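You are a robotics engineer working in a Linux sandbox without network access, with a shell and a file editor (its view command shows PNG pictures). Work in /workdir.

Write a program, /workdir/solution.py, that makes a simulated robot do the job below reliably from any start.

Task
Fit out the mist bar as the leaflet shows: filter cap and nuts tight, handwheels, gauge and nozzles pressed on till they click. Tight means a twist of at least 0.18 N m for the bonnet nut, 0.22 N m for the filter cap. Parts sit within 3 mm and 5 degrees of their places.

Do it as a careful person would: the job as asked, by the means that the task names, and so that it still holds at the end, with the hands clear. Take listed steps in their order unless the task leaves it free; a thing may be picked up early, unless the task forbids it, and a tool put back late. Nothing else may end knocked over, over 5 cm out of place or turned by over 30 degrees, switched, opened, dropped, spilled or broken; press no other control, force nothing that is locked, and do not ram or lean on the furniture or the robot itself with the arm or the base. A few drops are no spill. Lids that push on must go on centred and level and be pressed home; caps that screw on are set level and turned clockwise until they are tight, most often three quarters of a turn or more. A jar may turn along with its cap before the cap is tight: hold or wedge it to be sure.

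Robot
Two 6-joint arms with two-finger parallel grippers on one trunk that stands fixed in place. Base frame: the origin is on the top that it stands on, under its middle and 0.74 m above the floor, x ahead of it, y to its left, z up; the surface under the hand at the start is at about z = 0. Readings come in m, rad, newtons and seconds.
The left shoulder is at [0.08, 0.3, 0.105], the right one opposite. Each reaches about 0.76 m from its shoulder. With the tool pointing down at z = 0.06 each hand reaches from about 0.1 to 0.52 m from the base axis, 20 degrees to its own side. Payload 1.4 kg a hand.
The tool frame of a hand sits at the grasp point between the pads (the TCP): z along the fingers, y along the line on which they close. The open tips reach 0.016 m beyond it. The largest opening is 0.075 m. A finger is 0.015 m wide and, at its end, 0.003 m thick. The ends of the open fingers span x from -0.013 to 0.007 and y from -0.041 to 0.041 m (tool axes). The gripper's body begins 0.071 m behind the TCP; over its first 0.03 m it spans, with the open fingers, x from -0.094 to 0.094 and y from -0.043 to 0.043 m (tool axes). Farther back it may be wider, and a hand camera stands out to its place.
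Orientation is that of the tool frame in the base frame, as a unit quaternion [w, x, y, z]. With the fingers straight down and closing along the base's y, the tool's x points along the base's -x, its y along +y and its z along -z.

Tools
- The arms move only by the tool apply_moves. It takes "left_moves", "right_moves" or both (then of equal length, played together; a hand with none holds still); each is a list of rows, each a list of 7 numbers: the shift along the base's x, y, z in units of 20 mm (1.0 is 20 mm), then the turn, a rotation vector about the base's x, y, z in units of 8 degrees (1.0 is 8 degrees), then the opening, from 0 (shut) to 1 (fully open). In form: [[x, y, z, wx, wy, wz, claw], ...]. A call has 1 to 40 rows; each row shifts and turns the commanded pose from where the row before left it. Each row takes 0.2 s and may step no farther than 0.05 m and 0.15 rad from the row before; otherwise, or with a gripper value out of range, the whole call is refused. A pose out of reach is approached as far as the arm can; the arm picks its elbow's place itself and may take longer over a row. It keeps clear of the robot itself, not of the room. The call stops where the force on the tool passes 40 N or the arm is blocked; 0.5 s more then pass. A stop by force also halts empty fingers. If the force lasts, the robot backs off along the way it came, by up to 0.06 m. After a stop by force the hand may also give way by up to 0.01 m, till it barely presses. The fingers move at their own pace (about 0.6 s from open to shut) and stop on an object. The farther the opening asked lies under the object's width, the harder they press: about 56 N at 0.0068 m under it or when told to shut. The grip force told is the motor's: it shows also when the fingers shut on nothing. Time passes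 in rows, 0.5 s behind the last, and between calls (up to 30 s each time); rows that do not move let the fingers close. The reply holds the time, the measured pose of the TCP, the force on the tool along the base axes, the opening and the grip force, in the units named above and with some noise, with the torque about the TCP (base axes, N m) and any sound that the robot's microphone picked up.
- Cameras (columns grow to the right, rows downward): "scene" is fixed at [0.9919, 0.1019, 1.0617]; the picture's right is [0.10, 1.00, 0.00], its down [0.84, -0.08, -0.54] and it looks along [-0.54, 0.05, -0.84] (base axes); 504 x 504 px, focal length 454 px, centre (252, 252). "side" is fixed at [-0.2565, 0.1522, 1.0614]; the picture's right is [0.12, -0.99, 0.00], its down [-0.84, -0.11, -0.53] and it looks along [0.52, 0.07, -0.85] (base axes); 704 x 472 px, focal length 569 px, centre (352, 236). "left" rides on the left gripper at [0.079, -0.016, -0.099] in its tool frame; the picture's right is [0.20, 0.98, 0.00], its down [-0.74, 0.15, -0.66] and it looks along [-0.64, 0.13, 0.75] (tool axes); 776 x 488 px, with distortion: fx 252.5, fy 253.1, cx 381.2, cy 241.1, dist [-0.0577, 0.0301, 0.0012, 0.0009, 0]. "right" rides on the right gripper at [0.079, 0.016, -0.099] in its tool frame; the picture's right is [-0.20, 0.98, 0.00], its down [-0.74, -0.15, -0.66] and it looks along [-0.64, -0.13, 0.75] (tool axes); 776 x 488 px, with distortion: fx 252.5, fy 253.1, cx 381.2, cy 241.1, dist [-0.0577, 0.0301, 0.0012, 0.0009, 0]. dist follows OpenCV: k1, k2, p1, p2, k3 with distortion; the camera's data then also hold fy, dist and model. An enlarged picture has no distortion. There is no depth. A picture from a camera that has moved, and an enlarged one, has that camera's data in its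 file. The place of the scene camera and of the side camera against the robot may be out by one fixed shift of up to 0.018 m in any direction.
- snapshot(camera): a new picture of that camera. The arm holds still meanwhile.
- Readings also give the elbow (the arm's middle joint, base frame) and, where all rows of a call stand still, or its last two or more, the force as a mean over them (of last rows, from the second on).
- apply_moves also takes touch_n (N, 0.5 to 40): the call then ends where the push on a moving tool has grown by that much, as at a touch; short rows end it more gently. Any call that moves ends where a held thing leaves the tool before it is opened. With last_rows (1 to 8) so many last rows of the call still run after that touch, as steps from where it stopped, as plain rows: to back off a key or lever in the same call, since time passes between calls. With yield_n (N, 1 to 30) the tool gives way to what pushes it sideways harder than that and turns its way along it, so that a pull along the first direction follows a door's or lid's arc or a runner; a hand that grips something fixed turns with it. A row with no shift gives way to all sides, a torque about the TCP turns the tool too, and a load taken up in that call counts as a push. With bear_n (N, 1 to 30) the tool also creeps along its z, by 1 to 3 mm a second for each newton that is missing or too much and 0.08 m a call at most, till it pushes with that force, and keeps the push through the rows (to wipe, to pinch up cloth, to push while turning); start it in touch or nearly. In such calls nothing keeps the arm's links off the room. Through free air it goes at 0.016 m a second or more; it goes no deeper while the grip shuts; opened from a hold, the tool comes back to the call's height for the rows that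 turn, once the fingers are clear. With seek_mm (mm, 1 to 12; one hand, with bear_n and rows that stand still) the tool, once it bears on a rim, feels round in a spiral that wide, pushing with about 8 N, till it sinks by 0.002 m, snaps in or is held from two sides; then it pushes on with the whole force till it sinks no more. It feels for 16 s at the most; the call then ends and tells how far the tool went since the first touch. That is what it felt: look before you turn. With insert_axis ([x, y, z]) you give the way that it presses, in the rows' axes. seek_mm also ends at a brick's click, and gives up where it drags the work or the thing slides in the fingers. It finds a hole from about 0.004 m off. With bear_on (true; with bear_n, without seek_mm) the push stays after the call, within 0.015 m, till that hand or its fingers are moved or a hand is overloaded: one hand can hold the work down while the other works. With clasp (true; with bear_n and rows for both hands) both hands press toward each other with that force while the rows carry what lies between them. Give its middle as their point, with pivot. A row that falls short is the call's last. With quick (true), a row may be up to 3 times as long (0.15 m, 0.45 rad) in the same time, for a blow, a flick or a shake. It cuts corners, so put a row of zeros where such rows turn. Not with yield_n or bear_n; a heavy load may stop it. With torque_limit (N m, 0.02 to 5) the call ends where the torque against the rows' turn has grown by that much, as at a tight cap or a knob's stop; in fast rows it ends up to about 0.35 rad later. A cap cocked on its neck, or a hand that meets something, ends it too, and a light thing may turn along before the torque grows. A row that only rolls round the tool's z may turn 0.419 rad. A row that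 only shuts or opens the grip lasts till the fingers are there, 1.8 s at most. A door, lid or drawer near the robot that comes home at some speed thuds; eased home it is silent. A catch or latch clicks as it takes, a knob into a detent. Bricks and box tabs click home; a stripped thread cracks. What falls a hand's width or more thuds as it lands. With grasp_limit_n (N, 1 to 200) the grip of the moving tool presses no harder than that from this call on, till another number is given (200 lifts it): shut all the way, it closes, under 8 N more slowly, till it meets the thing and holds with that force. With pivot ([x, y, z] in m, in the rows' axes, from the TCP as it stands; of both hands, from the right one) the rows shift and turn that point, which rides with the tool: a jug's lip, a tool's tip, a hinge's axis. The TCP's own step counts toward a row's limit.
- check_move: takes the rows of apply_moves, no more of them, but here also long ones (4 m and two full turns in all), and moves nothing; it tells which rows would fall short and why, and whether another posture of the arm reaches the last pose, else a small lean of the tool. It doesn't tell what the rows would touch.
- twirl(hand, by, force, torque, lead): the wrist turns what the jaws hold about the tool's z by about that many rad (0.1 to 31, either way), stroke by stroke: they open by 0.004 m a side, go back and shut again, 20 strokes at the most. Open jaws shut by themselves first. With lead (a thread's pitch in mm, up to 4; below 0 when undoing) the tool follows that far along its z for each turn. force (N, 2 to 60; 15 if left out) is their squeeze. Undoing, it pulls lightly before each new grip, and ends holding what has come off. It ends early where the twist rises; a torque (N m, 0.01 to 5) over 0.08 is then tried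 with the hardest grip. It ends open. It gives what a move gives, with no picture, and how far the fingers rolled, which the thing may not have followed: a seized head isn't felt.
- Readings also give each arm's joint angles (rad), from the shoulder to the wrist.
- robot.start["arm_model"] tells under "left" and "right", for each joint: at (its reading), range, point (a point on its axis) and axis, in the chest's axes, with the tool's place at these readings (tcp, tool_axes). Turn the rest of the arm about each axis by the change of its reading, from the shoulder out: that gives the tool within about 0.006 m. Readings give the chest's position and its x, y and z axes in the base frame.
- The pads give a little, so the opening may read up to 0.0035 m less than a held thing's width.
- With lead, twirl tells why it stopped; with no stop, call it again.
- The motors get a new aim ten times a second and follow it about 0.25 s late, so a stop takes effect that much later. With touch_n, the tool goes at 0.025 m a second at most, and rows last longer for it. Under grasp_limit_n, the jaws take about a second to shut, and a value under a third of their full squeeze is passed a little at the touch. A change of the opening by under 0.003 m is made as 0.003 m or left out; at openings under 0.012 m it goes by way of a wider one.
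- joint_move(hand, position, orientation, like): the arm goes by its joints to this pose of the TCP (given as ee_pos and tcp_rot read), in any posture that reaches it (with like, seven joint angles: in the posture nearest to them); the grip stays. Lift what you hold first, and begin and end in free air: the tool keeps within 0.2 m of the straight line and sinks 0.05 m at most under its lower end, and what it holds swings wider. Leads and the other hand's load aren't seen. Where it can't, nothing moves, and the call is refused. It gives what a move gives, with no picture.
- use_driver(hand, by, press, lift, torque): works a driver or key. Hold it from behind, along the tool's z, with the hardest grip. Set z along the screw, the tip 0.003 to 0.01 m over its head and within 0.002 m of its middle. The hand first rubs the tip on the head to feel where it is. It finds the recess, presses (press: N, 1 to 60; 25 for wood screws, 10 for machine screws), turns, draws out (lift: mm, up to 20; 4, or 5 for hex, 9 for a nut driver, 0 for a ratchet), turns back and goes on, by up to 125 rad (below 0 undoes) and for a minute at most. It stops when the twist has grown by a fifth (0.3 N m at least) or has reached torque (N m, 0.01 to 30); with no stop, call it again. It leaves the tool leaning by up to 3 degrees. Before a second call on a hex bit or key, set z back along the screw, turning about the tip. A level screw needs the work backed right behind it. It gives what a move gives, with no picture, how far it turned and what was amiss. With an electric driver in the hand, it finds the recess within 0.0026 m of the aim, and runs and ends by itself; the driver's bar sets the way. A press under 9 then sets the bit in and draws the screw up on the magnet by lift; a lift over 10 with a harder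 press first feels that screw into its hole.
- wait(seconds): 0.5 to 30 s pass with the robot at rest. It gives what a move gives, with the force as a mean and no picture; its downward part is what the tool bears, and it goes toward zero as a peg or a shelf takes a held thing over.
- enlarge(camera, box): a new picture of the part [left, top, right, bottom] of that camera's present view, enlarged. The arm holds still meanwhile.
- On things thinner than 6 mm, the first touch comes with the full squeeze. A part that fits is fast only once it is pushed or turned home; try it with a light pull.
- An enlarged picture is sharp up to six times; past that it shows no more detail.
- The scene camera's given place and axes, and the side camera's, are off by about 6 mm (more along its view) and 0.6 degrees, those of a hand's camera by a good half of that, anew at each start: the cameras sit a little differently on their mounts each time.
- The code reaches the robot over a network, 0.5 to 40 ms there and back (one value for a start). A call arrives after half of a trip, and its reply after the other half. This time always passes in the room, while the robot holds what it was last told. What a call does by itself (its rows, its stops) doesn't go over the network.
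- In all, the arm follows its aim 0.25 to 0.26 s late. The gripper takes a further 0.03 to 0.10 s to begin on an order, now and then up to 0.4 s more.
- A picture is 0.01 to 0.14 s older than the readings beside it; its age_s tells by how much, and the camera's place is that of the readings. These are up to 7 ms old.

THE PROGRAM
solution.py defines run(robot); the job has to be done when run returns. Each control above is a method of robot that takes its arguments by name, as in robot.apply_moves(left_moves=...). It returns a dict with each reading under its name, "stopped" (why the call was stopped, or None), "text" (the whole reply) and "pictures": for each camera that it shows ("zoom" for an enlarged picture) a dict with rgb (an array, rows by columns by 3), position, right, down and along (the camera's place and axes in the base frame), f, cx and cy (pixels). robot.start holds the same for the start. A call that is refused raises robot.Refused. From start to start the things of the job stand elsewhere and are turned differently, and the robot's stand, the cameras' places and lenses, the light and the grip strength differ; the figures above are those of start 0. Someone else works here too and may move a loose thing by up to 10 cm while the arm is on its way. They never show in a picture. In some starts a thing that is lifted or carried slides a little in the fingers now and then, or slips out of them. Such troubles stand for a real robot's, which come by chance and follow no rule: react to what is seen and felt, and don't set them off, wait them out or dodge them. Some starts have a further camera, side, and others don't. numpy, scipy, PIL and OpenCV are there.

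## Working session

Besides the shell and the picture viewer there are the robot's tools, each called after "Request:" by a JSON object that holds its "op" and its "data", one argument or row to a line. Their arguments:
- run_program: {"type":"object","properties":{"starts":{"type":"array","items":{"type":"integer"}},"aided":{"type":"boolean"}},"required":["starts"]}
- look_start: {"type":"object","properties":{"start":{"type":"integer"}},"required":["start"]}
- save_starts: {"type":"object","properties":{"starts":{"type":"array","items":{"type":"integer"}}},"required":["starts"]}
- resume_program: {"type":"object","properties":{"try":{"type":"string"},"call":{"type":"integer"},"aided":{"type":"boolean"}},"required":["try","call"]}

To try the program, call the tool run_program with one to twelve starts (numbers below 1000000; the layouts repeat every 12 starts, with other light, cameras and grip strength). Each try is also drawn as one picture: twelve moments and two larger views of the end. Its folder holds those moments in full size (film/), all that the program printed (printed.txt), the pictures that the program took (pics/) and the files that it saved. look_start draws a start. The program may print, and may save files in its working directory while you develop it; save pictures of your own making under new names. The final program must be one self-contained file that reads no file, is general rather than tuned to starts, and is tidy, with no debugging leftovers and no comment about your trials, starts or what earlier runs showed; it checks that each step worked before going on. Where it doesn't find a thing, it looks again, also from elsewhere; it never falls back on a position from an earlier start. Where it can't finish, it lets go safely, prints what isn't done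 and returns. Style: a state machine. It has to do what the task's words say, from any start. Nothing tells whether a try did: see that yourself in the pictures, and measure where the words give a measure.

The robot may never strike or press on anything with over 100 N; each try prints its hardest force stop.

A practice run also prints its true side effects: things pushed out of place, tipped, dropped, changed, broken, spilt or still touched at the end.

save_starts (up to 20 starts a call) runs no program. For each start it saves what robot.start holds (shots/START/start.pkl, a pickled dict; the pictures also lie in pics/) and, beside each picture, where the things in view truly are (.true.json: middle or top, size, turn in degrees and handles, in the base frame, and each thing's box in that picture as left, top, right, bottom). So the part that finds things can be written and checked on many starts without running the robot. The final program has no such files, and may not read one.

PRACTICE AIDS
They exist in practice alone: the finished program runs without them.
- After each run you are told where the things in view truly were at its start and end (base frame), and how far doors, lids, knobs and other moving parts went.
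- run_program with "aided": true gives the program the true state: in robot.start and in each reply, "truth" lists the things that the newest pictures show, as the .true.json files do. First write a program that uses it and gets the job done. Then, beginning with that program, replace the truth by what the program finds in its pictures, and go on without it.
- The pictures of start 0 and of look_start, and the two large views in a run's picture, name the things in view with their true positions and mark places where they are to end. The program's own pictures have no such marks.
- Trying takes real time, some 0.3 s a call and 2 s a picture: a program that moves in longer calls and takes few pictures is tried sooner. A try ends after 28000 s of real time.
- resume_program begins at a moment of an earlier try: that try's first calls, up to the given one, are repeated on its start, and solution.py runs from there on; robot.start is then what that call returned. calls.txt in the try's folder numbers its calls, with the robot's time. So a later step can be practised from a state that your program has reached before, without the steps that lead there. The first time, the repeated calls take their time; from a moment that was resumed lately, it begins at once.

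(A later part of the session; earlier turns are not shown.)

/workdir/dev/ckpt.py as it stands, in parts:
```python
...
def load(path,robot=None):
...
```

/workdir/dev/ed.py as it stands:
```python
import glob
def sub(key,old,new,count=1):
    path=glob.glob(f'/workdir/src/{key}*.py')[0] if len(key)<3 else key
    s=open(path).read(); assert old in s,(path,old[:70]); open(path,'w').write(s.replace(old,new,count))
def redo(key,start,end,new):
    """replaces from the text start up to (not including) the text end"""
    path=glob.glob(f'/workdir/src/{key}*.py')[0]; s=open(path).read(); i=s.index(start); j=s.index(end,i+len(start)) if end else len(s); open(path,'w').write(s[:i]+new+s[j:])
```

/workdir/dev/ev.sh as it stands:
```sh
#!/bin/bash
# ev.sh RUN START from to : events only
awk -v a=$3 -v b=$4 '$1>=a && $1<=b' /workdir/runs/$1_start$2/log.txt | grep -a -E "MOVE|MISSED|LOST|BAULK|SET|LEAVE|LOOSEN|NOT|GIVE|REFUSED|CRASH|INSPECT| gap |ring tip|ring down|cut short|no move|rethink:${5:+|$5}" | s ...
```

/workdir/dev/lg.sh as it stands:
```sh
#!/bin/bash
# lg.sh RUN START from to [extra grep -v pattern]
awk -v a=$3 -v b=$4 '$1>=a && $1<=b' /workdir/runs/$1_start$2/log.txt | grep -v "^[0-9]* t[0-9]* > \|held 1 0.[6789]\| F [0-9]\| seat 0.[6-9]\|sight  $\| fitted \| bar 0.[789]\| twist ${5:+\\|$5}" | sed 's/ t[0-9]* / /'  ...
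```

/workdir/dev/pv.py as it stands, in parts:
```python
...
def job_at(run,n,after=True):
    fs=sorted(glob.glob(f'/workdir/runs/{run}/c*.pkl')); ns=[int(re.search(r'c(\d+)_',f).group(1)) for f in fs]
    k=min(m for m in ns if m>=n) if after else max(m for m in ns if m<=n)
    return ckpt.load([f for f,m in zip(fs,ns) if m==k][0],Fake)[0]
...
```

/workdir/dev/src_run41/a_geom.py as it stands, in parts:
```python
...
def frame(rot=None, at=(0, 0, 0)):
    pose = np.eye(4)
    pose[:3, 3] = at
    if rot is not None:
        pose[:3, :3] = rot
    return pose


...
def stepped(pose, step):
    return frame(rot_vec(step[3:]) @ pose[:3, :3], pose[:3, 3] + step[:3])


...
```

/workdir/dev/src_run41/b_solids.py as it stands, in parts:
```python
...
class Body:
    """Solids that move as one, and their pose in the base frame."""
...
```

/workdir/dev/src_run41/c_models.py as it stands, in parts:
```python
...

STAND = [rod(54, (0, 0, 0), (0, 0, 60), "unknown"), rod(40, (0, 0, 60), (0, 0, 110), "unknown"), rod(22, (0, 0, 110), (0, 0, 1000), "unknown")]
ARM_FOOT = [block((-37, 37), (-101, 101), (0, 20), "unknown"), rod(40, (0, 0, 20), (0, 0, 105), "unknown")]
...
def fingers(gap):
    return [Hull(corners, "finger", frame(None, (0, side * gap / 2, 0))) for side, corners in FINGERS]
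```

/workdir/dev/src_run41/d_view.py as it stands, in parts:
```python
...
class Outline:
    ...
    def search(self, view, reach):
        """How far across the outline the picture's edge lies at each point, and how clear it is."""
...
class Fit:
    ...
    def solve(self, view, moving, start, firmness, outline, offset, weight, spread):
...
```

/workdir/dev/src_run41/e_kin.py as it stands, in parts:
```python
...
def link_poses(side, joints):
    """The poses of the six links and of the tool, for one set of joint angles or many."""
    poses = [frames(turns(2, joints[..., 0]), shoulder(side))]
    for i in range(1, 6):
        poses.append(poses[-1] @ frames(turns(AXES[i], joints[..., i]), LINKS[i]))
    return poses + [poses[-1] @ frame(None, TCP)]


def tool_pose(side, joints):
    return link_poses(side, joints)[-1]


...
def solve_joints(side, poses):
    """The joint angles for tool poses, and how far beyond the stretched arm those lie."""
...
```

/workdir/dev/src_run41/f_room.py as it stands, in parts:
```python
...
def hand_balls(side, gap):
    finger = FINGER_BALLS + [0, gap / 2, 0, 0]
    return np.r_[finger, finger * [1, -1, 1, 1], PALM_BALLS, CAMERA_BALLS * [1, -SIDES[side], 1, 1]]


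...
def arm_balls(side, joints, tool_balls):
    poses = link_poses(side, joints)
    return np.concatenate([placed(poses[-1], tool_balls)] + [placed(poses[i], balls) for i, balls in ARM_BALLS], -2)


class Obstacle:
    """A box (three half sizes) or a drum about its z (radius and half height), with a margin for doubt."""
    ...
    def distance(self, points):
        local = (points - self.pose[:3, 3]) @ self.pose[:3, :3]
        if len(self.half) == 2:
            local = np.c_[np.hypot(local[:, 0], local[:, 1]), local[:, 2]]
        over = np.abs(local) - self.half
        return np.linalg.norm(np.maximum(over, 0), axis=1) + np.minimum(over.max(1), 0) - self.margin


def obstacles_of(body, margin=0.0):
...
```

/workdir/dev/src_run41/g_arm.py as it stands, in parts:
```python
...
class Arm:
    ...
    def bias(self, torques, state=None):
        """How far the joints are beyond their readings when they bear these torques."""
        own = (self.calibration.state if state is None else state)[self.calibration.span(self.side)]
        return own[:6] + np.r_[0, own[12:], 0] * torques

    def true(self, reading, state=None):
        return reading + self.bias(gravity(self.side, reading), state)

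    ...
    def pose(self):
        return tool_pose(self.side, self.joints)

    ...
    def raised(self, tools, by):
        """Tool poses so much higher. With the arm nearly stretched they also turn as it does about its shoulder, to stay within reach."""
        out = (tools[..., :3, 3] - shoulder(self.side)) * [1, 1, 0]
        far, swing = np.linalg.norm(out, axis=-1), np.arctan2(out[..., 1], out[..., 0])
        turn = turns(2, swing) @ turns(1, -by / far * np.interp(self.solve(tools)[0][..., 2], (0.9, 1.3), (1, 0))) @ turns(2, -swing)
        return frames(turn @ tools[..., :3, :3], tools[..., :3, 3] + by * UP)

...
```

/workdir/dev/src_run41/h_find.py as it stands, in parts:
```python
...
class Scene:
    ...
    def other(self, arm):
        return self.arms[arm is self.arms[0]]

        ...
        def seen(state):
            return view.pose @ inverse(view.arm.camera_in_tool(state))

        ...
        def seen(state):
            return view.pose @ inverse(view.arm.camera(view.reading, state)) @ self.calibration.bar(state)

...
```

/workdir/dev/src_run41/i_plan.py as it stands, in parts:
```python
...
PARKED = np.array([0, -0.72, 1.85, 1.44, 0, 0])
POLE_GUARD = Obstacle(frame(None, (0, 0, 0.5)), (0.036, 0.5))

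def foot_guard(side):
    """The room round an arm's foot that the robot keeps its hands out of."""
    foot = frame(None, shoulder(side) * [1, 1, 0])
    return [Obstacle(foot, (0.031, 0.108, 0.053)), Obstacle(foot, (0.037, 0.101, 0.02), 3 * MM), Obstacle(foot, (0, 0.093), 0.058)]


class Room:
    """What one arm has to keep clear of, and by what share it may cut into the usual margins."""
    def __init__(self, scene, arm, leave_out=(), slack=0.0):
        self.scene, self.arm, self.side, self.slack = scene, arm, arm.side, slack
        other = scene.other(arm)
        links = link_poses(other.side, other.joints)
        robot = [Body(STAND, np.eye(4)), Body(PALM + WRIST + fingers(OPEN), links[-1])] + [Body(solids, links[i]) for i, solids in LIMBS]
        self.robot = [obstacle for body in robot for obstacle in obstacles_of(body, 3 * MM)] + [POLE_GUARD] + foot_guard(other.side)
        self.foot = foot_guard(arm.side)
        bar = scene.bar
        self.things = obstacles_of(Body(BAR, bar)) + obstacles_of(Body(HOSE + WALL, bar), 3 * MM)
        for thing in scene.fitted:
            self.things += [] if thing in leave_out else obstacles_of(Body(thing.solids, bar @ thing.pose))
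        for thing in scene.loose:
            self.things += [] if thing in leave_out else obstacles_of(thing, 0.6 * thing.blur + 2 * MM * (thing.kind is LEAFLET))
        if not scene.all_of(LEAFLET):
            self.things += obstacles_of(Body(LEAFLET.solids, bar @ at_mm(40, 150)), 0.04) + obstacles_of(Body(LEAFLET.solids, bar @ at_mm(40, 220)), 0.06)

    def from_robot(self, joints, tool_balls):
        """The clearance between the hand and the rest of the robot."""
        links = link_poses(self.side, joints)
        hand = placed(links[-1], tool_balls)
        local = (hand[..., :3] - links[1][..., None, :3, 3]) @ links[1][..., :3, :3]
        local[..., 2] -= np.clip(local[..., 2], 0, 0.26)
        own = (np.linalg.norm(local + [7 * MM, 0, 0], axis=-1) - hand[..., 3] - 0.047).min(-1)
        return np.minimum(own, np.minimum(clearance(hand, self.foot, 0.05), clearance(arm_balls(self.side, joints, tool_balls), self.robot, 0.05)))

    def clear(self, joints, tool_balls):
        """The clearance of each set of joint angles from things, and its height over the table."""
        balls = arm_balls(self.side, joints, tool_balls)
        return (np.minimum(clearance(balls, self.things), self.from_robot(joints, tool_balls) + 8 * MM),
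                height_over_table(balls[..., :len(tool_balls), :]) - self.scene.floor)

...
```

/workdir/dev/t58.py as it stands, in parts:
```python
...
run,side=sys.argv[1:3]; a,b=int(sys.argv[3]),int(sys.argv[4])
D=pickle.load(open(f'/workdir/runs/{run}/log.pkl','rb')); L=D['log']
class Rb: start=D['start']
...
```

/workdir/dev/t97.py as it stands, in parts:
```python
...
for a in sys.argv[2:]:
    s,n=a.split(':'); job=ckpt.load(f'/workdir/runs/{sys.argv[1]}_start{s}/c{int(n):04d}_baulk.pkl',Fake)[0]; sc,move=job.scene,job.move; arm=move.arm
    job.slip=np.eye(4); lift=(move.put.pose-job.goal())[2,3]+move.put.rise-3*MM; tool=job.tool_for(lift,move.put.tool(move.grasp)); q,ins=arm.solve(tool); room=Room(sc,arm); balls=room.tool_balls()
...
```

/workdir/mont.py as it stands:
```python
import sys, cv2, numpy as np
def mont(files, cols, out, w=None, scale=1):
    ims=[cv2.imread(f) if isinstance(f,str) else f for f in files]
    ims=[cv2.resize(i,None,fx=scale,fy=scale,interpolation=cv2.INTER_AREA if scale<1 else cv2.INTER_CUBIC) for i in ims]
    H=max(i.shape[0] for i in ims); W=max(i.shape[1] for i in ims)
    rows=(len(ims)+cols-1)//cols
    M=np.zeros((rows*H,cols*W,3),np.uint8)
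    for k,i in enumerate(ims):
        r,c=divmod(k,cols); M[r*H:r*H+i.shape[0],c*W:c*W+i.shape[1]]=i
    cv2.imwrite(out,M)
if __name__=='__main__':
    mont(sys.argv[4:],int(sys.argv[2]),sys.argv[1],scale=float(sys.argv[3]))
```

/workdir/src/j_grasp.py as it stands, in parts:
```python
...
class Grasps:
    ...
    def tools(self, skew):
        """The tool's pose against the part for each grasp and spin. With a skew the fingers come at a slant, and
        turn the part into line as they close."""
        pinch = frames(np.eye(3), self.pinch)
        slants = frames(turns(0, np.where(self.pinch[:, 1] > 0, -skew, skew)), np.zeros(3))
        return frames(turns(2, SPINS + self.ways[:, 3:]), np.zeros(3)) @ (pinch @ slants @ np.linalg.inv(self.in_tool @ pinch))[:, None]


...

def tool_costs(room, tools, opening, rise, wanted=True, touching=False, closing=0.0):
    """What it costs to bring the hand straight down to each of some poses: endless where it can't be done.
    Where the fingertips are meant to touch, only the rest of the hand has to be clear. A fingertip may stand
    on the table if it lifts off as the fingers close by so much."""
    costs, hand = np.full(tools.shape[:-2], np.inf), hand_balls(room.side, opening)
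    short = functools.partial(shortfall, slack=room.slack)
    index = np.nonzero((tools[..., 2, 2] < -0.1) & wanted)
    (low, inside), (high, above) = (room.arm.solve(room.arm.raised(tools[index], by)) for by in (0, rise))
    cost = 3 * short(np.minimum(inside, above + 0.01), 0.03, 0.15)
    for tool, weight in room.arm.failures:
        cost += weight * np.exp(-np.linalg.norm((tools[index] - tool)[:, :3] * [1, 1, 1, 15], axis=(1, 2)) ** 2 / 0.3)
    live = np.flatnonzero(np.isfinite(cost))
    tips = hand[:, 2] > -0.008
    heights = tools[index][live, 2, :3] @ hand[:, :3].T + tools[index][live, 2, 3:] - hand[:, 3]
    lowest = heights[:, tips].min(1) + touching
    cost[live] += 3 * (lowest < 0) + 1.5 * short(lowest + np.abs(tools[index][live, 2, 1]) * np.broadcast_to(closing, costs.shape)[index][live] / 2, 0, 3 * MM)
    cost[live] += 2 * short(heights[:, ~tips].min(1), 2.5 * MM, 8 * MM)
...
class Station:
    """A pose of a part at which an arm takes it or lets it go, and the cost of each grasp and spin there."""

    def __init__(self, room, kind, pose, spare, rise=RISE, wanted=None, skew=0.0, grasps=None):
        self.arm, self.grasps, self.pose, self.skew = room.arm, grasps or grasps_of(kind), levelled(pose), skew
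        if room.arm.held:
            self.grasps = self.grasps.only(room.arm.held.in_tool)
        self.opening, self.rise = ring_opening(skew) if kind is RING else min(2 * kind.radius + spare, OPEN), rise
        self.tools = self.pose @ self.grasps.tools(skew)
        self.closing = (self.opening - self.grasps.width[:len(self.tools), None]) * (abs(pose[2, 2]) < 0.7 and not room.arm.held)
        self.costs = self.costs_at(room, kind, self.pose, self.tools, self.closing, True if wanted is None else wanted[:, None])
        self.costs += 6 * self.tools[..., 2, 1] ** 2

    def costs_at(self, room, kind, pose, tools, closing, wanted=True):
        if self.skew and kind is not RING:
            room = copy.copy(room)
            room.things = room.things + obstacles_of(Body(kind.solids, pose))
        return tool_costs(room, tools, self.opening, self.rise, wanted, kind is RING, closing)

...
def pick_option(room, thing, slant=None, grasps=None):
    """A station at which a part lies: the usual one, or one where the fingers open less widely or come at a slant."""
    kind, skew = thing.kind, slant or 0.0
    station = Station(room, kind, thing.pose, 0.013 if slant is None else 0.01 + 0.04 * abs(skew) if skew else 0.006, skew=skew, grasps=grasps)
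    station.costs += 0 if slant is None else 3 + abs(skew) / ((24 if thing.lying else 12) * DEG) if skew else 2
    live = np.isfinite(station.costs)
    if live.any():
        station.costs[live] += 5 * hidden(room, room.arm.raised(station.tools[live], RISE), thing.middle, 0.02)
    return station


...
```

```bash
cd /workdir/dev; cat > e10.py <<'E'
from ed import *
sub('j','def tool_costs(room, tools, opening, rise, wanted=True, touching=False, closing=0.0):','def tool_costs(room, tools, opening, rise, wanted=True, touching=False, closing=0.0, taking=False):')
sub('j','''    """What it costs to bring the hand straight down to each of some poses: endless where it can't be done.
    Where the fingertips are meant to touch, only the rest of the hand has to be clear. A fingertip may stand
    on the table if it lifts off as the fingers close by so much."""''','''    """What it costs to bring the hand straight down to each of some poses: endless where it can't be done.
    Where the fingertips are meant to touch, only the rest of the hand has to be clear. A fingertip may stand
    on the table if it lifts off as the fingers close by so much. To take a part, the hand may lean on its way."""''')
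sub('j','''    (low, inside), (high, above) = (room.arm.solve(room.arm.raised(tools[index], by)) for by in (0, rise))
''','''    low, inside = room.arm.solve(tools[index])
    high, above = room.arm.solve(room.arm.raised(tools[index], rise) if taking else frame(None, rise * UP) @ tools[index])
''')
sub('j','''wanted=None, skew=0.0, grasps=None):
''','''wanted=None, skew=0.0, grasps=None, taking=False):
''')
sub('j','''        self.tools = self.pose @ self.grasps.tools(skew)
''','''        self.tools, self.taking = self.pose @ self.grasps.tools(skew), taking
''')
sub('j','(abs(pose[2, 2]) < 0.7 and not room.arm.held)','(abs(pose[2, 2]) < 0.7 and not room.arm.held)')
sub('j','wanted, kind is RING, closing)','wanted, kind is RING, closing, self.taking)')
sub('j','''    station = Station(room, kind, thing.pose, 0.013 if slant is None else 0.01 + 0.04 * abs(skew) if skew else 0.006, skew=skew, grasps=grasps)
''','''    spare = 0.013 if slant is None else 0.01 + 0.04 * abs(skew) if skew else 0.006
    station = Station(room, kind, thing.pose, spare, skew=skew, grasps=grasps, taking=True)
''')
E
python e10.py; ./ev.sh 041 35 940 1080 "NO WAY" | grep -v -E "BAULK|rethink" | head -30; python - <<'E'
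import pickle
L=pickle.load(open('/workdir/runs/041_start35/log.pkl','rb'))['log']
for e in L:
    if e['name']=='check_move' and 975<e['n']<1034 and e['n']%6==0: print(e['n'],len(e['args']['left_moves']),e['r']['text'][:260].replace('\n',' '))
for s in (25,31):
  L=pickle.load(open(f'/workdir/runs/041_start{s}/log.pkl','rb'))['log']; k=0
  for e in L:
    if e['name']=='check_move' and 'every row' not in e['r']['text']:
        k+=1
        if k%4==1: print(s,e['n'],len(list(e['args'].values())[0]),e['r']['text'][:160].replace('\n',' '))
E
```

```text
961 INSPECT handwheel felt True seen True [0. 0 0] [-0 0] TRUE [1. 9.] z[ 89. 104.] yaw 110 tilt 0
961 MOVE handwheel [-79 -61 7] right tilt 0 cost 1 seat [70. 0. 88]
964 NO WAY
964 MOVE handwheel [-79 -61 7] right tilt 30 cost 2 seat [70. 0. 88]
981 gap 36 width 38 [0. 0. -0. -0. -0. -0]
988 SET ASIDE
991 SET ASIDE
994 SET ASIDE
997 SET ASIDE
997 LEAVE
1001 LOOSEN
1002 MOVE handwheel [-73 -66 16] right tilt 0 cost 4 seat [70. 0. 88]
1005 NO WAY
1005 MOVE handwheel [-73 -66 16] right tilt 22 cost 4 seat [70. 0. 88]
1018 gap 36 width 38 [-0. 0 0. 0 -0 -0. ]
1024 SET ASIDE
1026 SET ASIDE
1029 SET ASIDE
1032 SET ASIDE
1032 LEAVE
1036 LOOSEN
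1037 MOVE handwheel [-72 -67 16] right tilt 0 cost 5 seat [70. 0. 88]
1052 gap 36 width 38 [0. -0. -0. -0. -0. 0.]
1077 INSPECT handwheel felt True seen True [-0 -0 -1] [-0. 0] TRUE [0. 8.] z[ 89. 104.] yaw 141 tilt 0
1077 MOVE handwheel [139 203 7] right tilt 30 cost 2 seat [0. 0. 88]
1080 NO WAY
1080 MOVE handwheel [139 203 7] right tilt 30 cost 4 seat [0. 0. 88]Traceback (most recent call last):
  File "<stdin>", line 4, in <module>
KeyError: 'left_moves'
```

```bash
cd /workdir/dev; python - <<'E'
import pickle,collections,re
for s in (35,25,31):
  L=pickle.load(open(f'/workdir/runs/041_start{s}/log.pkl','rb'))['log']; out=[]
  for e in L:
    if e['name']=='check_move' and 'every row' not in e['r']['text']:
        t=e['r']['text']; 
        if not out: print(t[:500])
        out.append('%d/%d:%s'%(e['n'],len(list(e['args'].values())[0]),re.findall(r'rows? ([\d, to-]+)',t)[:1]))
  print(s,' '.join(out).replace("'",''))
E
```

```text
right hand would fall short: row 14, 15, 16 (row 14: the arm would meet the other arm; short by 0.006 m and 0.035 rad; no clear posture reaches the last pose from here; it does with the tool turned by [0.052, 0.244, 0.07] rad about the base axes)
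35 66/22:[14, 15, 16 ] 964/23:[15, 16, 17, 18, 19, 20, 21, 22, 23 ] 984/35:[4, 5, 6, 7, 8, 9, 10, 11, 12, 13, 14, 15 ] 985/25:[2, 3, 4, 5, 6, 7 ] 986/36:[4, 5 ] 987/34:[4, 5 ] 988/25:[2, 3, 4, 5, 6, 7 ] 989/25:[2 ] 990/24:[2, 3, 4, 5, 6, 7 ] 991/25:[2, 3, 4, 5, 6, 7 ] 992/28:[2, 3, 4, 5, 6, 7 ] 993/27:[2, 3, 4, 5, 6, 7 ] 994/26:[2 ] 995/24:[2, 3, 4, 5, 6, 7 ] 996/23:[2 ] 997/27:[2, 3, 4, 5, 6, 7 ] 1005/36:[4, 5, 22, 23, 24, 25, 26, 27, 28, 30, 31, 32, 33, 34, 35 ] 1021/25:[2, 3, 4, 5, 6, 7, 8, 9, 10, 11, 12, 13, 14, 15, 16, 17, 18, 19, 20, 21, 22, 23, 24, 25 ] 1022/25:[2, 3, 4, 5, 6, 7, 8, 9, 10, 11, 12, 13, 14, 15, 16, 17, 18, 19, 20, 21, 22, 23, 24, 25 ] 1023/23:[2, 3, 4, 5, 6, 7, 8, 9, 10, 11, 12, 13, 14, 15, 16, 17, 18, 19, 20, 21, 22, 23 ] 1024/24:[2, 3, 4, 5, 6, 7, 8, 9, 10, 11, 12, 13, 14, 15, 16, 17, 18, 19, 20, 21, 22, 23, 24 ] 1025/28:[2, 3, 4, 5, 6, 7, 8, 9, 10, 11, 12, 13, 14, 15, 16, 17, 18, 19, 20, 21, 22, 23, 24, 25, 26, 27, 28 ] 1026/28:[2, 3, 4, 5, 6, 7, 8, 9, 10, 11, 12, 13, 14, 15, 16, 17, 18, 19, 20, 21, 22, 23, 24, 25, 26, 27, 28 ] 1027/29:[2, 3, 4, 5, 6, 7, 8, 9, 10, 11, 12, 13, 14, 15, 16, 17, 18, 19, 20, 21, 22, 23, 24, 25, 26, 27, 28, 29 ] 1028/28:[2, 3, 4, 5, 6, 7, 8, 9, 10, 11, 12, 13, 14, 15, 16, 17, 18, 19, 20, 21, 22, 23, 24, 25, 26, 27, 28 ] 1029/28:[2, 3, 4, 5, 6, 7, 8, 9, 10, 11, 12, 13, 14, 15, 16, 17, 18, 19, 20, 21, 22, 23, 24, 25, 26, 27, 28 ] 1030/23:[2, 3, 4, 5, 6, 7, 8, 9, 10, 11, 12, 13, 14, 15, 16, 17, 18, 19, 20, 21, 22, 23 ] 1031/24:[2, 3, 4, 5, 6, 7, 8, 9, 10, 11, 12, 13, 14, 15, 16, 17, 18, 19, 20, 21, 22, 23, 24 ] 1032/22:[2, 3, 4, 5, 6, 7, 8, 9, 10, 11, 12, 13, 14, 15, 16, 17, 18, 19, 20, 21, 22 ] 1080/28:[20, 21, 22, 23, 24, 25, 26, 27, 28 ] 1083/31:[22, 23, 24, 25, 26, 27, 28, 29, 30, 31 ] 1086/37:[26, 27, 28, 29, 30, 31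 ] 1089/30:[19, 20, 21, 22, 23 ] 1092/21:[14, 15, 16, 17, 18, 19, 20, 21 ] 1095/21:[18, 19 ] 1098/37:[28, 29, 30, 32, 33, 34, 35, 36 ]
left hand would fall short: row 20 (row 20: the arm would meet the other arm; short by 0.017 m and 0.087 rad; no clear posture reaches the last pose from here; it does with the tool turned by [-0.244, 0.087, 0.052] rad about the base axes)
25 66/20:[20 ] 356/24:[20, 21, 22, 23, 24 ] 397/34:[30, 31, 32, 33, 34 ] 400/28:[24, 25, 26, 27 ] 403/20:[18, 19, 20 ] 406/26:[24, 25 ] 409/28:[24, 25, 26, 27, 28 ] 412/37:[33, 34, 35, 36, 37 ] 415/38:[33, 34, 35, 36, 37, 38 ] 418/31:[29, 30 ] 967/27:[18 ] 970/38:[28, 29, 30, 31, 32, 33, 34, 35, 36, 37, 38 ] 973/27:[24, 25, 26 ] 981/20:[10, 11, 12, 13, 14, 15, 16, 17, 18, 19, 20 ]
left hand would fall short: row 17, 18, 19, 20, 21 (row 17: the arm would meet the other arm; short by 0.015 m and 0.035 rad; no clear posture reaches the last pose from here; it does with the tool turned by [-0.227, -0.087, 0.07] rad about the base axes)
31 366/21:[17, 18, 19, 20, 21 ] 420/39:[31, 32, 33 ] 465/36:[25, 26, 27, 28, 29, 30 ] 468/24:[18 ] 471/27:[19, 20, 21 ]
```

```bash
cd /workdir/dev; cat > t98.py <<'E'
"""refused ways: my clearances at the first refused row"""
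from pv import *
for s in map(int,sys.argv[2:]):
  run=f'{sys.argv[1]}_start{s}'; L=pickle.load(open(f'/workdir/runs/{run}/log.pkl','rb'))['log']; seen=set()
  for e in L:
    if e['name']=='check_move' and 'every row' not in e['r']['text'] and e['n']>70:
        t=e['r']['text']; row=int(re.search(r'\(row (\d+): ([^;]*)',t).group(1)); why=re.search(r'\(row (\d+): ([^;]*)',t).group(2)
        job=job_at(run,e['n']); sc=job.scene; side=list(e['args'])[0].split('_')[0]; arm=sc.arms[side=='right']; T=tool_pose(side,arm.aim)
        for r in list(e['args'].values())[0][:row]: T=stepped(T,np.array(r[:6])*np.repeat([.02,8*DEG],3))
        q=solve_joints(side,T)[0]; key=tuple((q/.25).round())
        if key in seen: continue
        seen.add(key); room=Room(sc,arm); hand=hand_balls(side,arm.gap); qt=arm.true(q)
        A=arm_balls(side,q,hand); obs=room.robot+room.foot; D=np.array([o.distance(A[:,:3])-A[:,3] for o in obs]); D[len(room.robot):,len(hand):]=1; i,j=np.unravel_index(D.argmin(),D.shape)
        print(s,e['n'],row,why[19:],'| mine raw %.0f true %.0f'%(room.from_robot(q[None],hand)[0]*1e3,room.from_robot(qt[None],hand)[0]*1e3),'near %.0f'%(D.min()*1e3),'obs',i,'ball',j,'/',len(hand),(A[j,:3]*1e3).round(),q.round(2),'gap',round(arm.gap*1e3))
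E
python t98.py 041 25 31 35 | sed 's/\. /  /g; s/  */ /g'
```

```text
25 356 20 the robot's body | mine raw -1 true 4 near -1 obs 17 ball 0 / 176 [ 78 194 53.] [-1.53 -0.38 2.37 1.19 -0.04 -0.26] gap 36
25 397 30 the robot's body | mine raw -2 true -1 near -2 obs 17 ball 74 / 176 [ 44 193 53.] [-1.79 -0.4 2.38 1.2 -0.02 0.52] gap 36
25 400 24 the robot's body | mine raw -3 true -1 near -3 obs 17 ball 0 / 176 [ 50 200 52.] [-1.46 -0.59 2.45 1.28 -0.15 -1.44] gap 36
25 403 18 the robot's body | mine raw -2 true -2 near -2 obs 17 ball 67 / 176 [ 64 197 53.] [-1.79 -0.59 2.45 1.27 0.11 1.4 ] gap 36
25 406 24 the robot's body | mine raw 0 true 4 near 0 obs 17 ball 1 / 176 [ 74 190 54.] [-1.92 -0.91 2.58 1.12 -0.4 -0.75] gap 36
25 409 24 the robot's body | mine raw -2 true -2 near -2 obs 17 ball 7 / 176 [ 69 197 52.] [-1.4 -0.43 2.4 1.21 -0.02 -0.66] gap 36
25 412 33 the robot's body | mine raw 0 true 4 near 0 obs 17 ball 67 / 176 [ 45 195 55.] [-1.26 -0.79 2.52 1.22 0.47 1.18] gap 36
25 415 33 the robot's body | mine raw 4 true 7 near 9 obs 19 ball 117 / 176 [ 34 241 139.] [-1.96 -0.69 2.45 1.4 -0.02 1.93] gap 36
25 418 29 the robot's body | mine raw -2 true -2 near -2 obs 17 ball 0 / 176 [ 67 196 52.] [-2.02 -0.67 2.5 1.28 -0.54 -1.46] gap 36
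25 967 18 the robot's body | mine raw -3 true 0 near 0 obs 19 ball 38 / 176 [130 310 106.] [-0.16 -0.56 2.52 1.2 -0.04 -0.46] gap 51
25 970 28 the robot's body | mine raw 0 true 4 near 4 obs 19 ball 104 / 176 [116 253 104.] [-0.87 -0.32 2.44 1.28 -0.17 0.56] gap 51
25 973 24 the robot's body | mine raw -3 true 0 near -1 obs 19 ball 175 / 176 [ 61 241 137.] [-0.21 -0.5 2.59 1.09 -0.04 -0.34] gap 51
25 981 10 the robot's body | mine raw 3 true 9 near 3 obs 19 ball 0 / 176 [119 281 49.] [ 0.34 -0.11 2.42 1.3 0.23 -0.44] gap 51
31 366 17 the other arm | mine raw 11 true 16 near 11 obs 7 ball 154 / 176 [ 203 -232 207.] [-1.23 0.83 0.78 1.11 0.22 0.56] gap 36
31 420 31 the other arm | mine raw 8 true 15 near 8 obs 7 ball 152 / 176 [ 207 -251 199.] [-1.28 0.8 0.87 1.01 -0.11 -0.2 ] gap 36
31 465 25 the other arm | mine raw 31 true 38 near 31 obs 7 ball 152 / 176 [ 244 -222 209.] [-1.28 0.77 0.86 1.16 -0.39 -0.54] gap 36
31 468 18 the other arm | mine raw 13 true 15 near 13 obs 7 ball 157 / 176 [ 184 -260 194.] [-1.25 1 0.55 1.3 0.5 1.14] gap 36
31 471 19 the other arm | mine raw 4 true 9 near 4 obs 7 ball 161 / 176 [ 205 -232 218.] [-1.27 0.8 0.86 1.02 0.1 0.32] gap 36
35 964 15 the robot's body | mine raw 34 true 27 near 34 obs 13 ball 118 / 176 [-73 -22 231.] [ 2.22 -0.07 1.71 1.25 -0.09 -0.81] gap 51
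35 984 4 the robot's body | mine raw 20 true 16 near 20 obs 13 ball 113 / 176 [-31 -54 222.] [ 2.28 -0.04 1.85 1.27 0.51 1.57] gap 36
35 985 2 the robot's body | mine raw 19 true 17 near 19 obs 13 ball 113 / 176 [-32 -53 209.] [ 2.28 -0.03 1.89 1.21 0.51 1.57] gap 36
35 1021 2 the robot's body | mine raw 18 true 17 near 18 obs 13 ball 113 / 176 [-28 -54 233.] [ 2.27 -0.17 1.93 1.15 0.48 1.39] gap 36
35 1022 2 the robot's body | mine raw 25 true 24 near 25 obs 13 ball 113 / 176 [-24 -63 268.] [ 2.3 -0.24 1.86 1.21 0.51 1.35] gap 36
35 1080 20 the other arm | mine raw 33 true 37 near 33 obs 9 ball 152 / 176 [166 240 184.] [ 1.3 0.71 1.11 0.92 -0.39 -0.92] gap 51
35 1083 22 the other arm | mine raw 28 true 36 near 28 obs 9 ball 152 / 176 [181 236 182.] [ 1.35 0.63 1.27 0.71 -0.18 -0.4 ] gap 51
35 1086 26 the other arm | mine raw 34 true 39 near 34 obs 10 ball 191 / 176 [196 159 255.] [1.28 0.8 0.86 1.21 0.19 0.44] gap 51
35 1089 19 the other arm | mine raw 23 true 24 near 23 obs 10 ball 146 / 176 [153 222 219.] [ 1.28 0.81 0.8 1.27 -0.68 -1.51] gap 51
35 1092 14 the other arm | mine raw 43 true 46 near 43 obs 3 ball 190 / 176 [196 143 300.] [1.27 0.8 0.82 1.36 0.34 0.76] gap 51
35 1095 18 the other arm | mine raw 14 true 19 near 14 obs 11 ball 175 / 176 [ 81 239 181.] [ 1.27 0.97 0.77 1.28 -0.29 1.6 ] gap 51
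35 1098 28 the robot's body | mine raw 3 true 9 near 3 obs 14 ball 1 / 176 [ 95 218 53.] [1.45 0.53 1.49 0.44 0 0.03] gap 51
```

```bash
cd /workdir/dev; for s in $(seq 24 35); do grep -a "cut short" ../runs/041_start$s/log.txt | cut -c1-200 | sed "s/^/$s: /"; done; ls ../runs/041_start35/film | head -3; ls ../runs/041_start35/s09[6-9]* ; python - <<'E'
import cv2,glob
fs=sorted(glob.glob('/workdir/runs/041_start35/film/*'))
im=cv2.imread(fs[8]); print(im.shape,fs[8]); cv2.imwrite('/workdir/v/m.png',im)
E
```

```text
25: 1215 t2308 cut short: stopped in row 7 (right hand): the arm was blocked; the commanded pose is now the measured one []
30: 1057 t2077 cut short: stopped in row 5 (right hand): the held thing left the tool; the commanded pose is now the measured one []
30: 1255 t2412 cut short: stopped in row 6 (right hand): the held thing left the tool; the commanded pose is now the measured one []
31: 1095 t2115 cut short: stopped in row 6 (left hand): the held thing left the tool; the commanded pose is now the measured one []
32: 181 t324 cut short: None ['left hand out of reach, approached as far as the arm can: row 11 (row 11: the arm would meet the other arm; short by 0.004 m and 0.017 rad)']
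33: 1099 t2184 cut short: None ["left hand out of reach, approached as far as the arm can: row 1 (row 1: the arm would meet the robot's body; short by 0.003 m and 0.017 rad)"]
34: 610 t1226 cut short: None ['right hand out of reach, approached as far as the arm can: row 16 (row 16: joint 4 at its end (1 is at the shoulder); short by 0.006 m and 0.017 rad)']
00_0s.png
01_68s.png
02_161s.png
../runs/041_start35/s0961_fitted.jpg
../runs/041_start35/s0961_seat.jpg
../runs/041_start35/s0970_pick.jpg
../runs/041_start35/s0972_pick.jpg
../runs/041_start35/s0983_held.jpg
(400, 640, 3) /workdir/runs/041_start35/film/08_1491s.png
```

View /workdir/v/m.png

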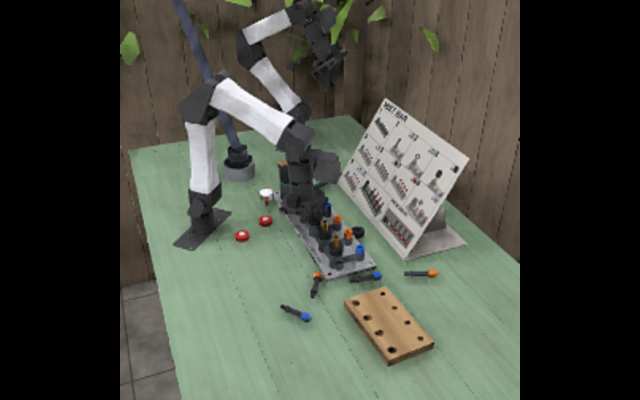

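```bash
cd /workdir/dev; python - <<'E'
import cv2,json,numpy as np,os
ims=[]
for s,c in ((0,'scene'),(5,'scene'),(11,'scene')):
    f=f'/workdir/shots/{s}/pics/000_{c}'
    j=json.load(open(f+'.json')); im=cv2.imread(f+'.png'); R=np.array([j['right'],j['down'],j['along']]); print(np.round(j['position'],2))
    for z in np.arange(0,.8,.05):
        p=R@(np.array([0,0,z])-j['position']); u=p[:2]/p[2]*j['f']+[j['cx'],j['cy']]; cv2.circle(im,tuple(int(x) for x in u),2,(0,0,255),-1)
    ims.append(cv2.resize(im,(330,330)))
cv2.imwrite('/workdir/v/m.png',np.hstack(ims))
E
```

```text
[0.99 0.1  1.06]
[ 0.51 -0.95  0.94]
[ 0.61 -0.85  0.87]
```

View /workdir/v/m.png

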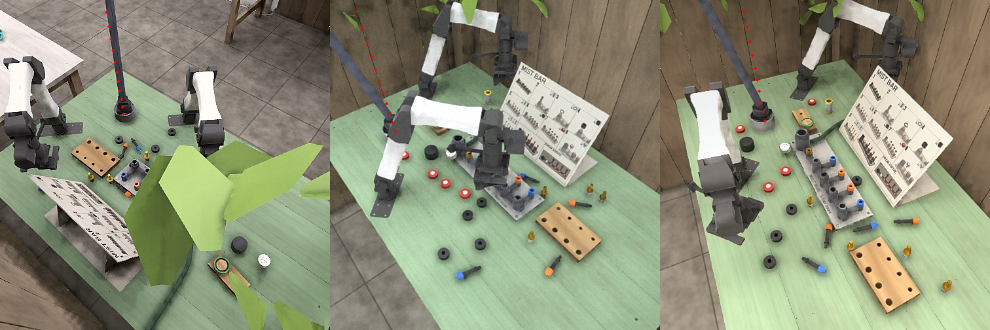

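```bash
cd /workdir/dev; python - <<'E'
import cv2,json,numpy as np,os
for s in range(12):
    f=f'/workdir/shots/{s}/pics/000_scene'
    j=json.load(open(f+'.json')); im=cv2.imread(f+'.png').astype(int); R=np.array([j['right'],j['down'],j['along']]); C=np.array(j['position'])
    if abs(C[1])<.5: continue
    out=[]
    for z in (.15,.2,.3,.4,.5):
        xs=np.arange(-.3,.1,.002); P=(np.c_[xs,0*xs,z+0*xs]-C)@R.T; u=(P[:,:2]/P[:,2:]*j['f']+[j['cx'],j['cy']]).round().astype(int); ok=(u>=0).all(1)&(u<im.shape[0]).all(1)
        c=im[u[ok,1].clip(0,im.shape[0]-1),u[ok,0]]; m=(c[:,0]>c[:,2]+6)&(c[:,0]>c[:,1]+4)&(c.sum(1)<400)
        if m.sum()>4: out.append('%d: %.0f..%.0f'%(z*1e3,xs[ok][m].min()*1e3,xs[ok][m].max()*1e3))
    print(s,C.round(2),out)
E
```

```text
1 [-0.17  1.02  1.27] ['150: -42..-20', '200: -60..-36', '300: -94..-72', '400: -134..-102', '500: -168..-138']
2 [0.55 1.03 0.75] ['150: -10..4', '200: -20..2', '300: -60..-34', '400: -98..-72', '500: -136..-100']
3 [-0.36 -1.17  1.04] []
4 [ 0.72 -0.67  1.03] ['150: -14..30', '200: -32..8', '300: -70..-26']
5 [ 0.51 -0.95  0.94] ['150: -46..-14', '200: -66..-30', '300: -102..-64', '400: -126..-100']
6 [-0.54 -1.24  1.39] ['150: -22..2', '200: -40..-16', '300: -80..-52']
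9 [0.64 0.9  1.26] ['150: -48..-14', '200: -70..-30', '300: -106..-62', '400: -138..-98']
11 [ 0.61 -0.85  0.87] ['150: -54..-22', '200: -72..-40', '300: -110..-76', '400: -146..-112']
```

```bash
cd /workdir/dev; cat > e10.py <<'E'
from ed import *
sub('c','rod(22, (0, 0, 110), (0, 0, 1000), "unknown")]','rod(22, (0, 0, 100), (-325, 0, 1000), "unknown")]')
sub('i','POLE_GUARD = Obstacle(frame(None, (0, 0, 0.5)), (0.036, 0.5))','STAND_GUARD = obstacles_of(Body(STAND[:2], np.eye(4)), 3 * MM) + obstacles_of(Body(STAND[2:], np.eye(4)), 0.014)')
sub('i','''        robot = [Body(STAND, np.eye(4)), Body(PALM + WRIST + fingers(OPEN), links[-1])] + [Body(solids, links[i]) for i, solids in LIMBS]
        self.robot = [obstacle for body in robot for obstacle in obstacles_of(body, 3 * MM)] + [POLE_GUARD] + foot_guard(other.side)
''','''        bodies = [Body(PALM + WRIST + fingers(OPEN), links[-1])] + [Body(solids, links[i]) for i, solids in LIMBS]
        self.robot = [obstacle for body in bodies for obstacle in obstacles_of(body, 0.03)] + STAND_GUARD + foot_guard(other.side)
''')
sub('i','''        """The clearance between the hand and the rest of the robot."""
        links = link_poses(self.side, joints)
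''','''        """The clearance between the hand and the rest of the robot, which goes by its readings."""
        joints = joints - self.arm.bias(0)
        links = link_poses(self.side, joints)
''')
E
python e10.py; sed -i 's/room.from_robot(q\[None\],hand)/room.from_robot((q+arm.bias(0))[None],hand)/' t98.py; python t98.py 041 31 35 | sed 's/\. /  /g; s/  */ /g' | cut -c1-100; ./lg.sh 041 32 176 184 | cut -c1-150;  ./lg.sh 041 33 1094 1102 | cut -c1-150; ./lg.sh 041 34 604 612 | cut -c1-150;./lg.sh 041 25 1208 1222 | cut -c1-150
```

```text
31 366 17 the other arm | mine raw -16 true -15 near -16 obs 4 ball 154 / 176 [ 203 -232 207.] [-1.2
31 420 31 the other arm | mine raw -19 true -16 near -19 obs 4 ball 152 / 176 [ 207 -251 199.] [-1.2
31 465 25 the other arm | mine raw 4 true 6 near 4 obs 4 ball 152 / 176 [ 244 -222 209.] [-1.28 0.77
31 468 18 the other arm | mine raw -14 true -11 near -14 obs 4 ball 157 / 176 [ 184 -260 194.] [-1.2
31 471 19 the other arm | mine raw -23 true -22 near -23 obs 4 ball 161 / 176 [ 205 -232 218.] [-1.2
35 964 15 the robot's body | mine raw -9 true -9 near -9 obs 12 ball 118 / 176 [-73 -22 231.] [ 2.22
35 984 4 the robot's body | mine raw -19 true -18 near -19 obs 12 ball 46 / 176 [-65 -15 226.] [ 2.2
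35 985 2 the robot's body | mine raw -15 true -15 near -15 obs 12 ball 46 / 176 [-66 -14 212.] [ 2.2
35 1021 2 the robot's body | mine raw -18 true -17 near -18 obs 12 ball 46 / 176 [-67 -21 241.] [ 2.
35 1022 2 the robot's body | mine raw -15 true -15 near -15 obs 12 ball 66 / 176 [-76 -25 282.] [ 2.
35 1080 20 the other arm | mine raw 6 true 10 near 6 obs 6 ball 152 / 176 [166 240 184.] [ 1.3 0.71 
35 1083 22 the other arm | mine raw 1 true 2 near 1 obs 6 ball 152 / 176 [181 236 182.] [ 1.35 0.63 
35 1086 26 the other arm | mine raw 7 true 7 near 7 obs 7 ball 191 / 176 [196 159 255.] [1.28 0.8 0.
35 1089 19 the other arm | mine raw -4 true -3 near -4 obs 7 ball 146 / 176 [153 222 219.] [ 1.28 0.
35 1092 14 the other arm | mine raw 16 true 15 near 16 obs 0 ball 190 / 176 [196 143 300.] [1.27 0.8
35 1095 18 the other arm | mine raw -13 true -15 near -13 obs 8 ball 175 / 176 [ 81 239 181.] [ 1.27
35 1098 28 the robot's body | mine raw -15 true -16 near -15 obs 8 ball 66 / 176 [ 82 249 169.] [1.4
179 again filter cap 1.45 0 -1 [0. 0. 0.]
179 again filter cap 1.35 0 -1 [22.4 22.4 0. ]
179 again filter cap 1.25 0 -0.795 [31.8 -1. 2.2]
179 again filter cap 1.25 0 -0.995 [14.8 9.2 -10.4]
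179 again filter cap 1.25 0 -1 [22.9 25.9 -3. ]
179 again filter cap 1.25 0 -0.477 [35. -28.3 2.3]
179 again filter cap 1.25 0 -1 [8.8 -0.3 1.4]
179 again filter cap 1.25 0 -1 [-2. 1.6 -3.7]
179 again filter cap 0 0 0.0293 [65.4 -19.6 0. ]
179 NOT THERE
181 cut short: None ['left hand out of reach, approached as far as the arm can: row 11 (row 11: the arm would meet the other arm; short by 0
1099 cut short: None ["left hand out of reach, approached as far as the arm can: row 1 (row 1: the arm would meet the robot's body; short by
1099 put down [0.8 1.9 4.9]
610 cut short: None ['right hand out of reach, approached as far as the arm can: row 16 (row 16: joint 4 at its end (1 is at the shoulder); 
611 INSPECT bonnet nut felt True seen True [-0.5 0.1 0.6] [0.3 -0.3] TRUE [-1.  2.] z[57. 73.] yaw 4.0 tilt 0
611 FITTED bonnet nut
611 MOVE bonnet nut [442.6 -467.8 8. ] right tilt 7.5 h [0. 0. 10.7] skew 0 cost 1.14 seat [140. 0. 57.]
1215 cut short: stopped in row 7 (right hand): the arm was blocked; the commanded pose is now the measured one []
1218 sight [-1.6 0. 10.7 9.4 -0.5] TRUE [ 1. -8.] z[ 50. 130.] yaw -62.0 tilt 1
1222 INSPECT orange nozzle felt False seen True [0.2 0.1 11.1] [0.7 -0.6] TRUE [-1. -8.] z[ 47. 128.] yaw -52.0 tilt 2
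```

```bash
cd /workdir/dev; ./lg.sh 041 24 156 178 again | cut -c1-170; ls ../runs/041_start24/s01[5-7]* | xargs -n1 basename | tr '\n' ' '; cat sm.py | head -12
```

```text
157    dip 8.63 left 0.59 gave 3.25 calls 7 lead 1.05
158 ring tip [1. -0.5 -2.3] moved [0.5 0.9 0.5]
160 gap 4.4 width 4.6 force 22.4 [0.2 -0. 0.2 0. -1.4 -0.1]
162 held 3 0.91 18 [4.8 -0.1 4.6 -18.5 14.4 -30.2]
162 rethink: cost 3.88 12.8
165 sight [0.1 0.3 45.3 1.5 -0.9] TRUE [ 1. -3.] z[116. 123.] yaw -149.0 tilt 0
167 held 4 0.58 30 [3. -0.1 -11.8 210.3 14.5 136.2]
167 sight [6.8 -10.9 28.1 -4.9 22.4] TRUE [ 2. -4.] z[ 95. 102.] yaw -149.0 tilt 1
168 rethink: cost inf 11.9
168 SET ASIDE
168 LEAVE
172 LOOSEN
173 NOT THERE
177 no move for sealing ring []
s0159_tip.jpg s0162_held.jpg s0165_held.jpg s0165_seat.jpg s0167_held.jpg s0167_seat.jpg """sm.py RUN cols scale start:name ... : montage of debug shots"""
import sys,glob,os; sys.path.insert(0,'/workdir')
import cv2; from mont import mont
os.path.exists('/workdir/v/m.png') and os.remove('/workdir/v/m.png')
ims=[]
for a in sys.argv[4:]:
    s,ns=a.split(':')
    for n in ns.split(','):
        num=''.join(c for c in n if c.isdigit()); tag=n[len(num):]
        for f in sorted(glob.glob(f'/workdir/runs/{sys.argv[1]}_start{s}/s{int(num):04d}_{tag}*.jpg')):
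            ims.append(cv2.resize(cv2.imread(f),None,fx=float(sys.argv[3]),fy=float(sys.argv[3]),interpolation=cv2.INTER_AREA))
mont(ims,int(sys.argv[2]),'/workdir/v/m.png')
```

```bash
cd /workdir/dev; python sm.py 041 2 0.62 24:159tip,162held,165held,167held; awk '$1>=162 && $1<=178' ../runs/041_start24/log.txt | grep -a -E "held|seat|again|bar" | cut -c1-110 | head -24
```

```text
162 t338 held 3 0.91 18 [4.8 -0.1 4.6 -18.5 14.4 -30.2]
164 t342 bar 0.75 73 slip [-0.1 1.1 -1.4]
165 t342 held 1 0.9 18 [0.1 0. 0. -0.4 -2.2 1. ]
165 t342 seat 0.85 138 [0.2 -0.3 -0.3]
167 t345 held 4 0.58 30 [3. -0.1 -11.8 210.3 14.5 136.2]
167 t345 seat 0.83 49 [0.2 0.5 0.4]
173 t354 again sealing ring 1.45 0 -0.71 [0. 0. 0.]
173 t354 again sealing ring 1.35 0 -0.435 [19.6 -9.7 0. ]
173 t354 again sealing ring 1.25 0 0.234 [1.2 14.3 -11.2]
173 t354 again sealing ring 1.25 0 0.172 [-3. 12.1 -10.3]
173 t354 again sealing ring 1.25 0 0.228 [-2. 1.7 -10.8]
173 t354 again sealing ring 1.25 0 0.33 [-15.5 11.9 -10.6]
173 t354 again sealing ring 1.25 0.41 -0.476 [-2.6 12.7 3.9]
173 t354 again sealing ring 1.25 0 0.392 [-12.6 -2.3 -11.5]
173 t354 again sealing ring 0 0 -0.0967 [48.1 39.4 0. ]
```

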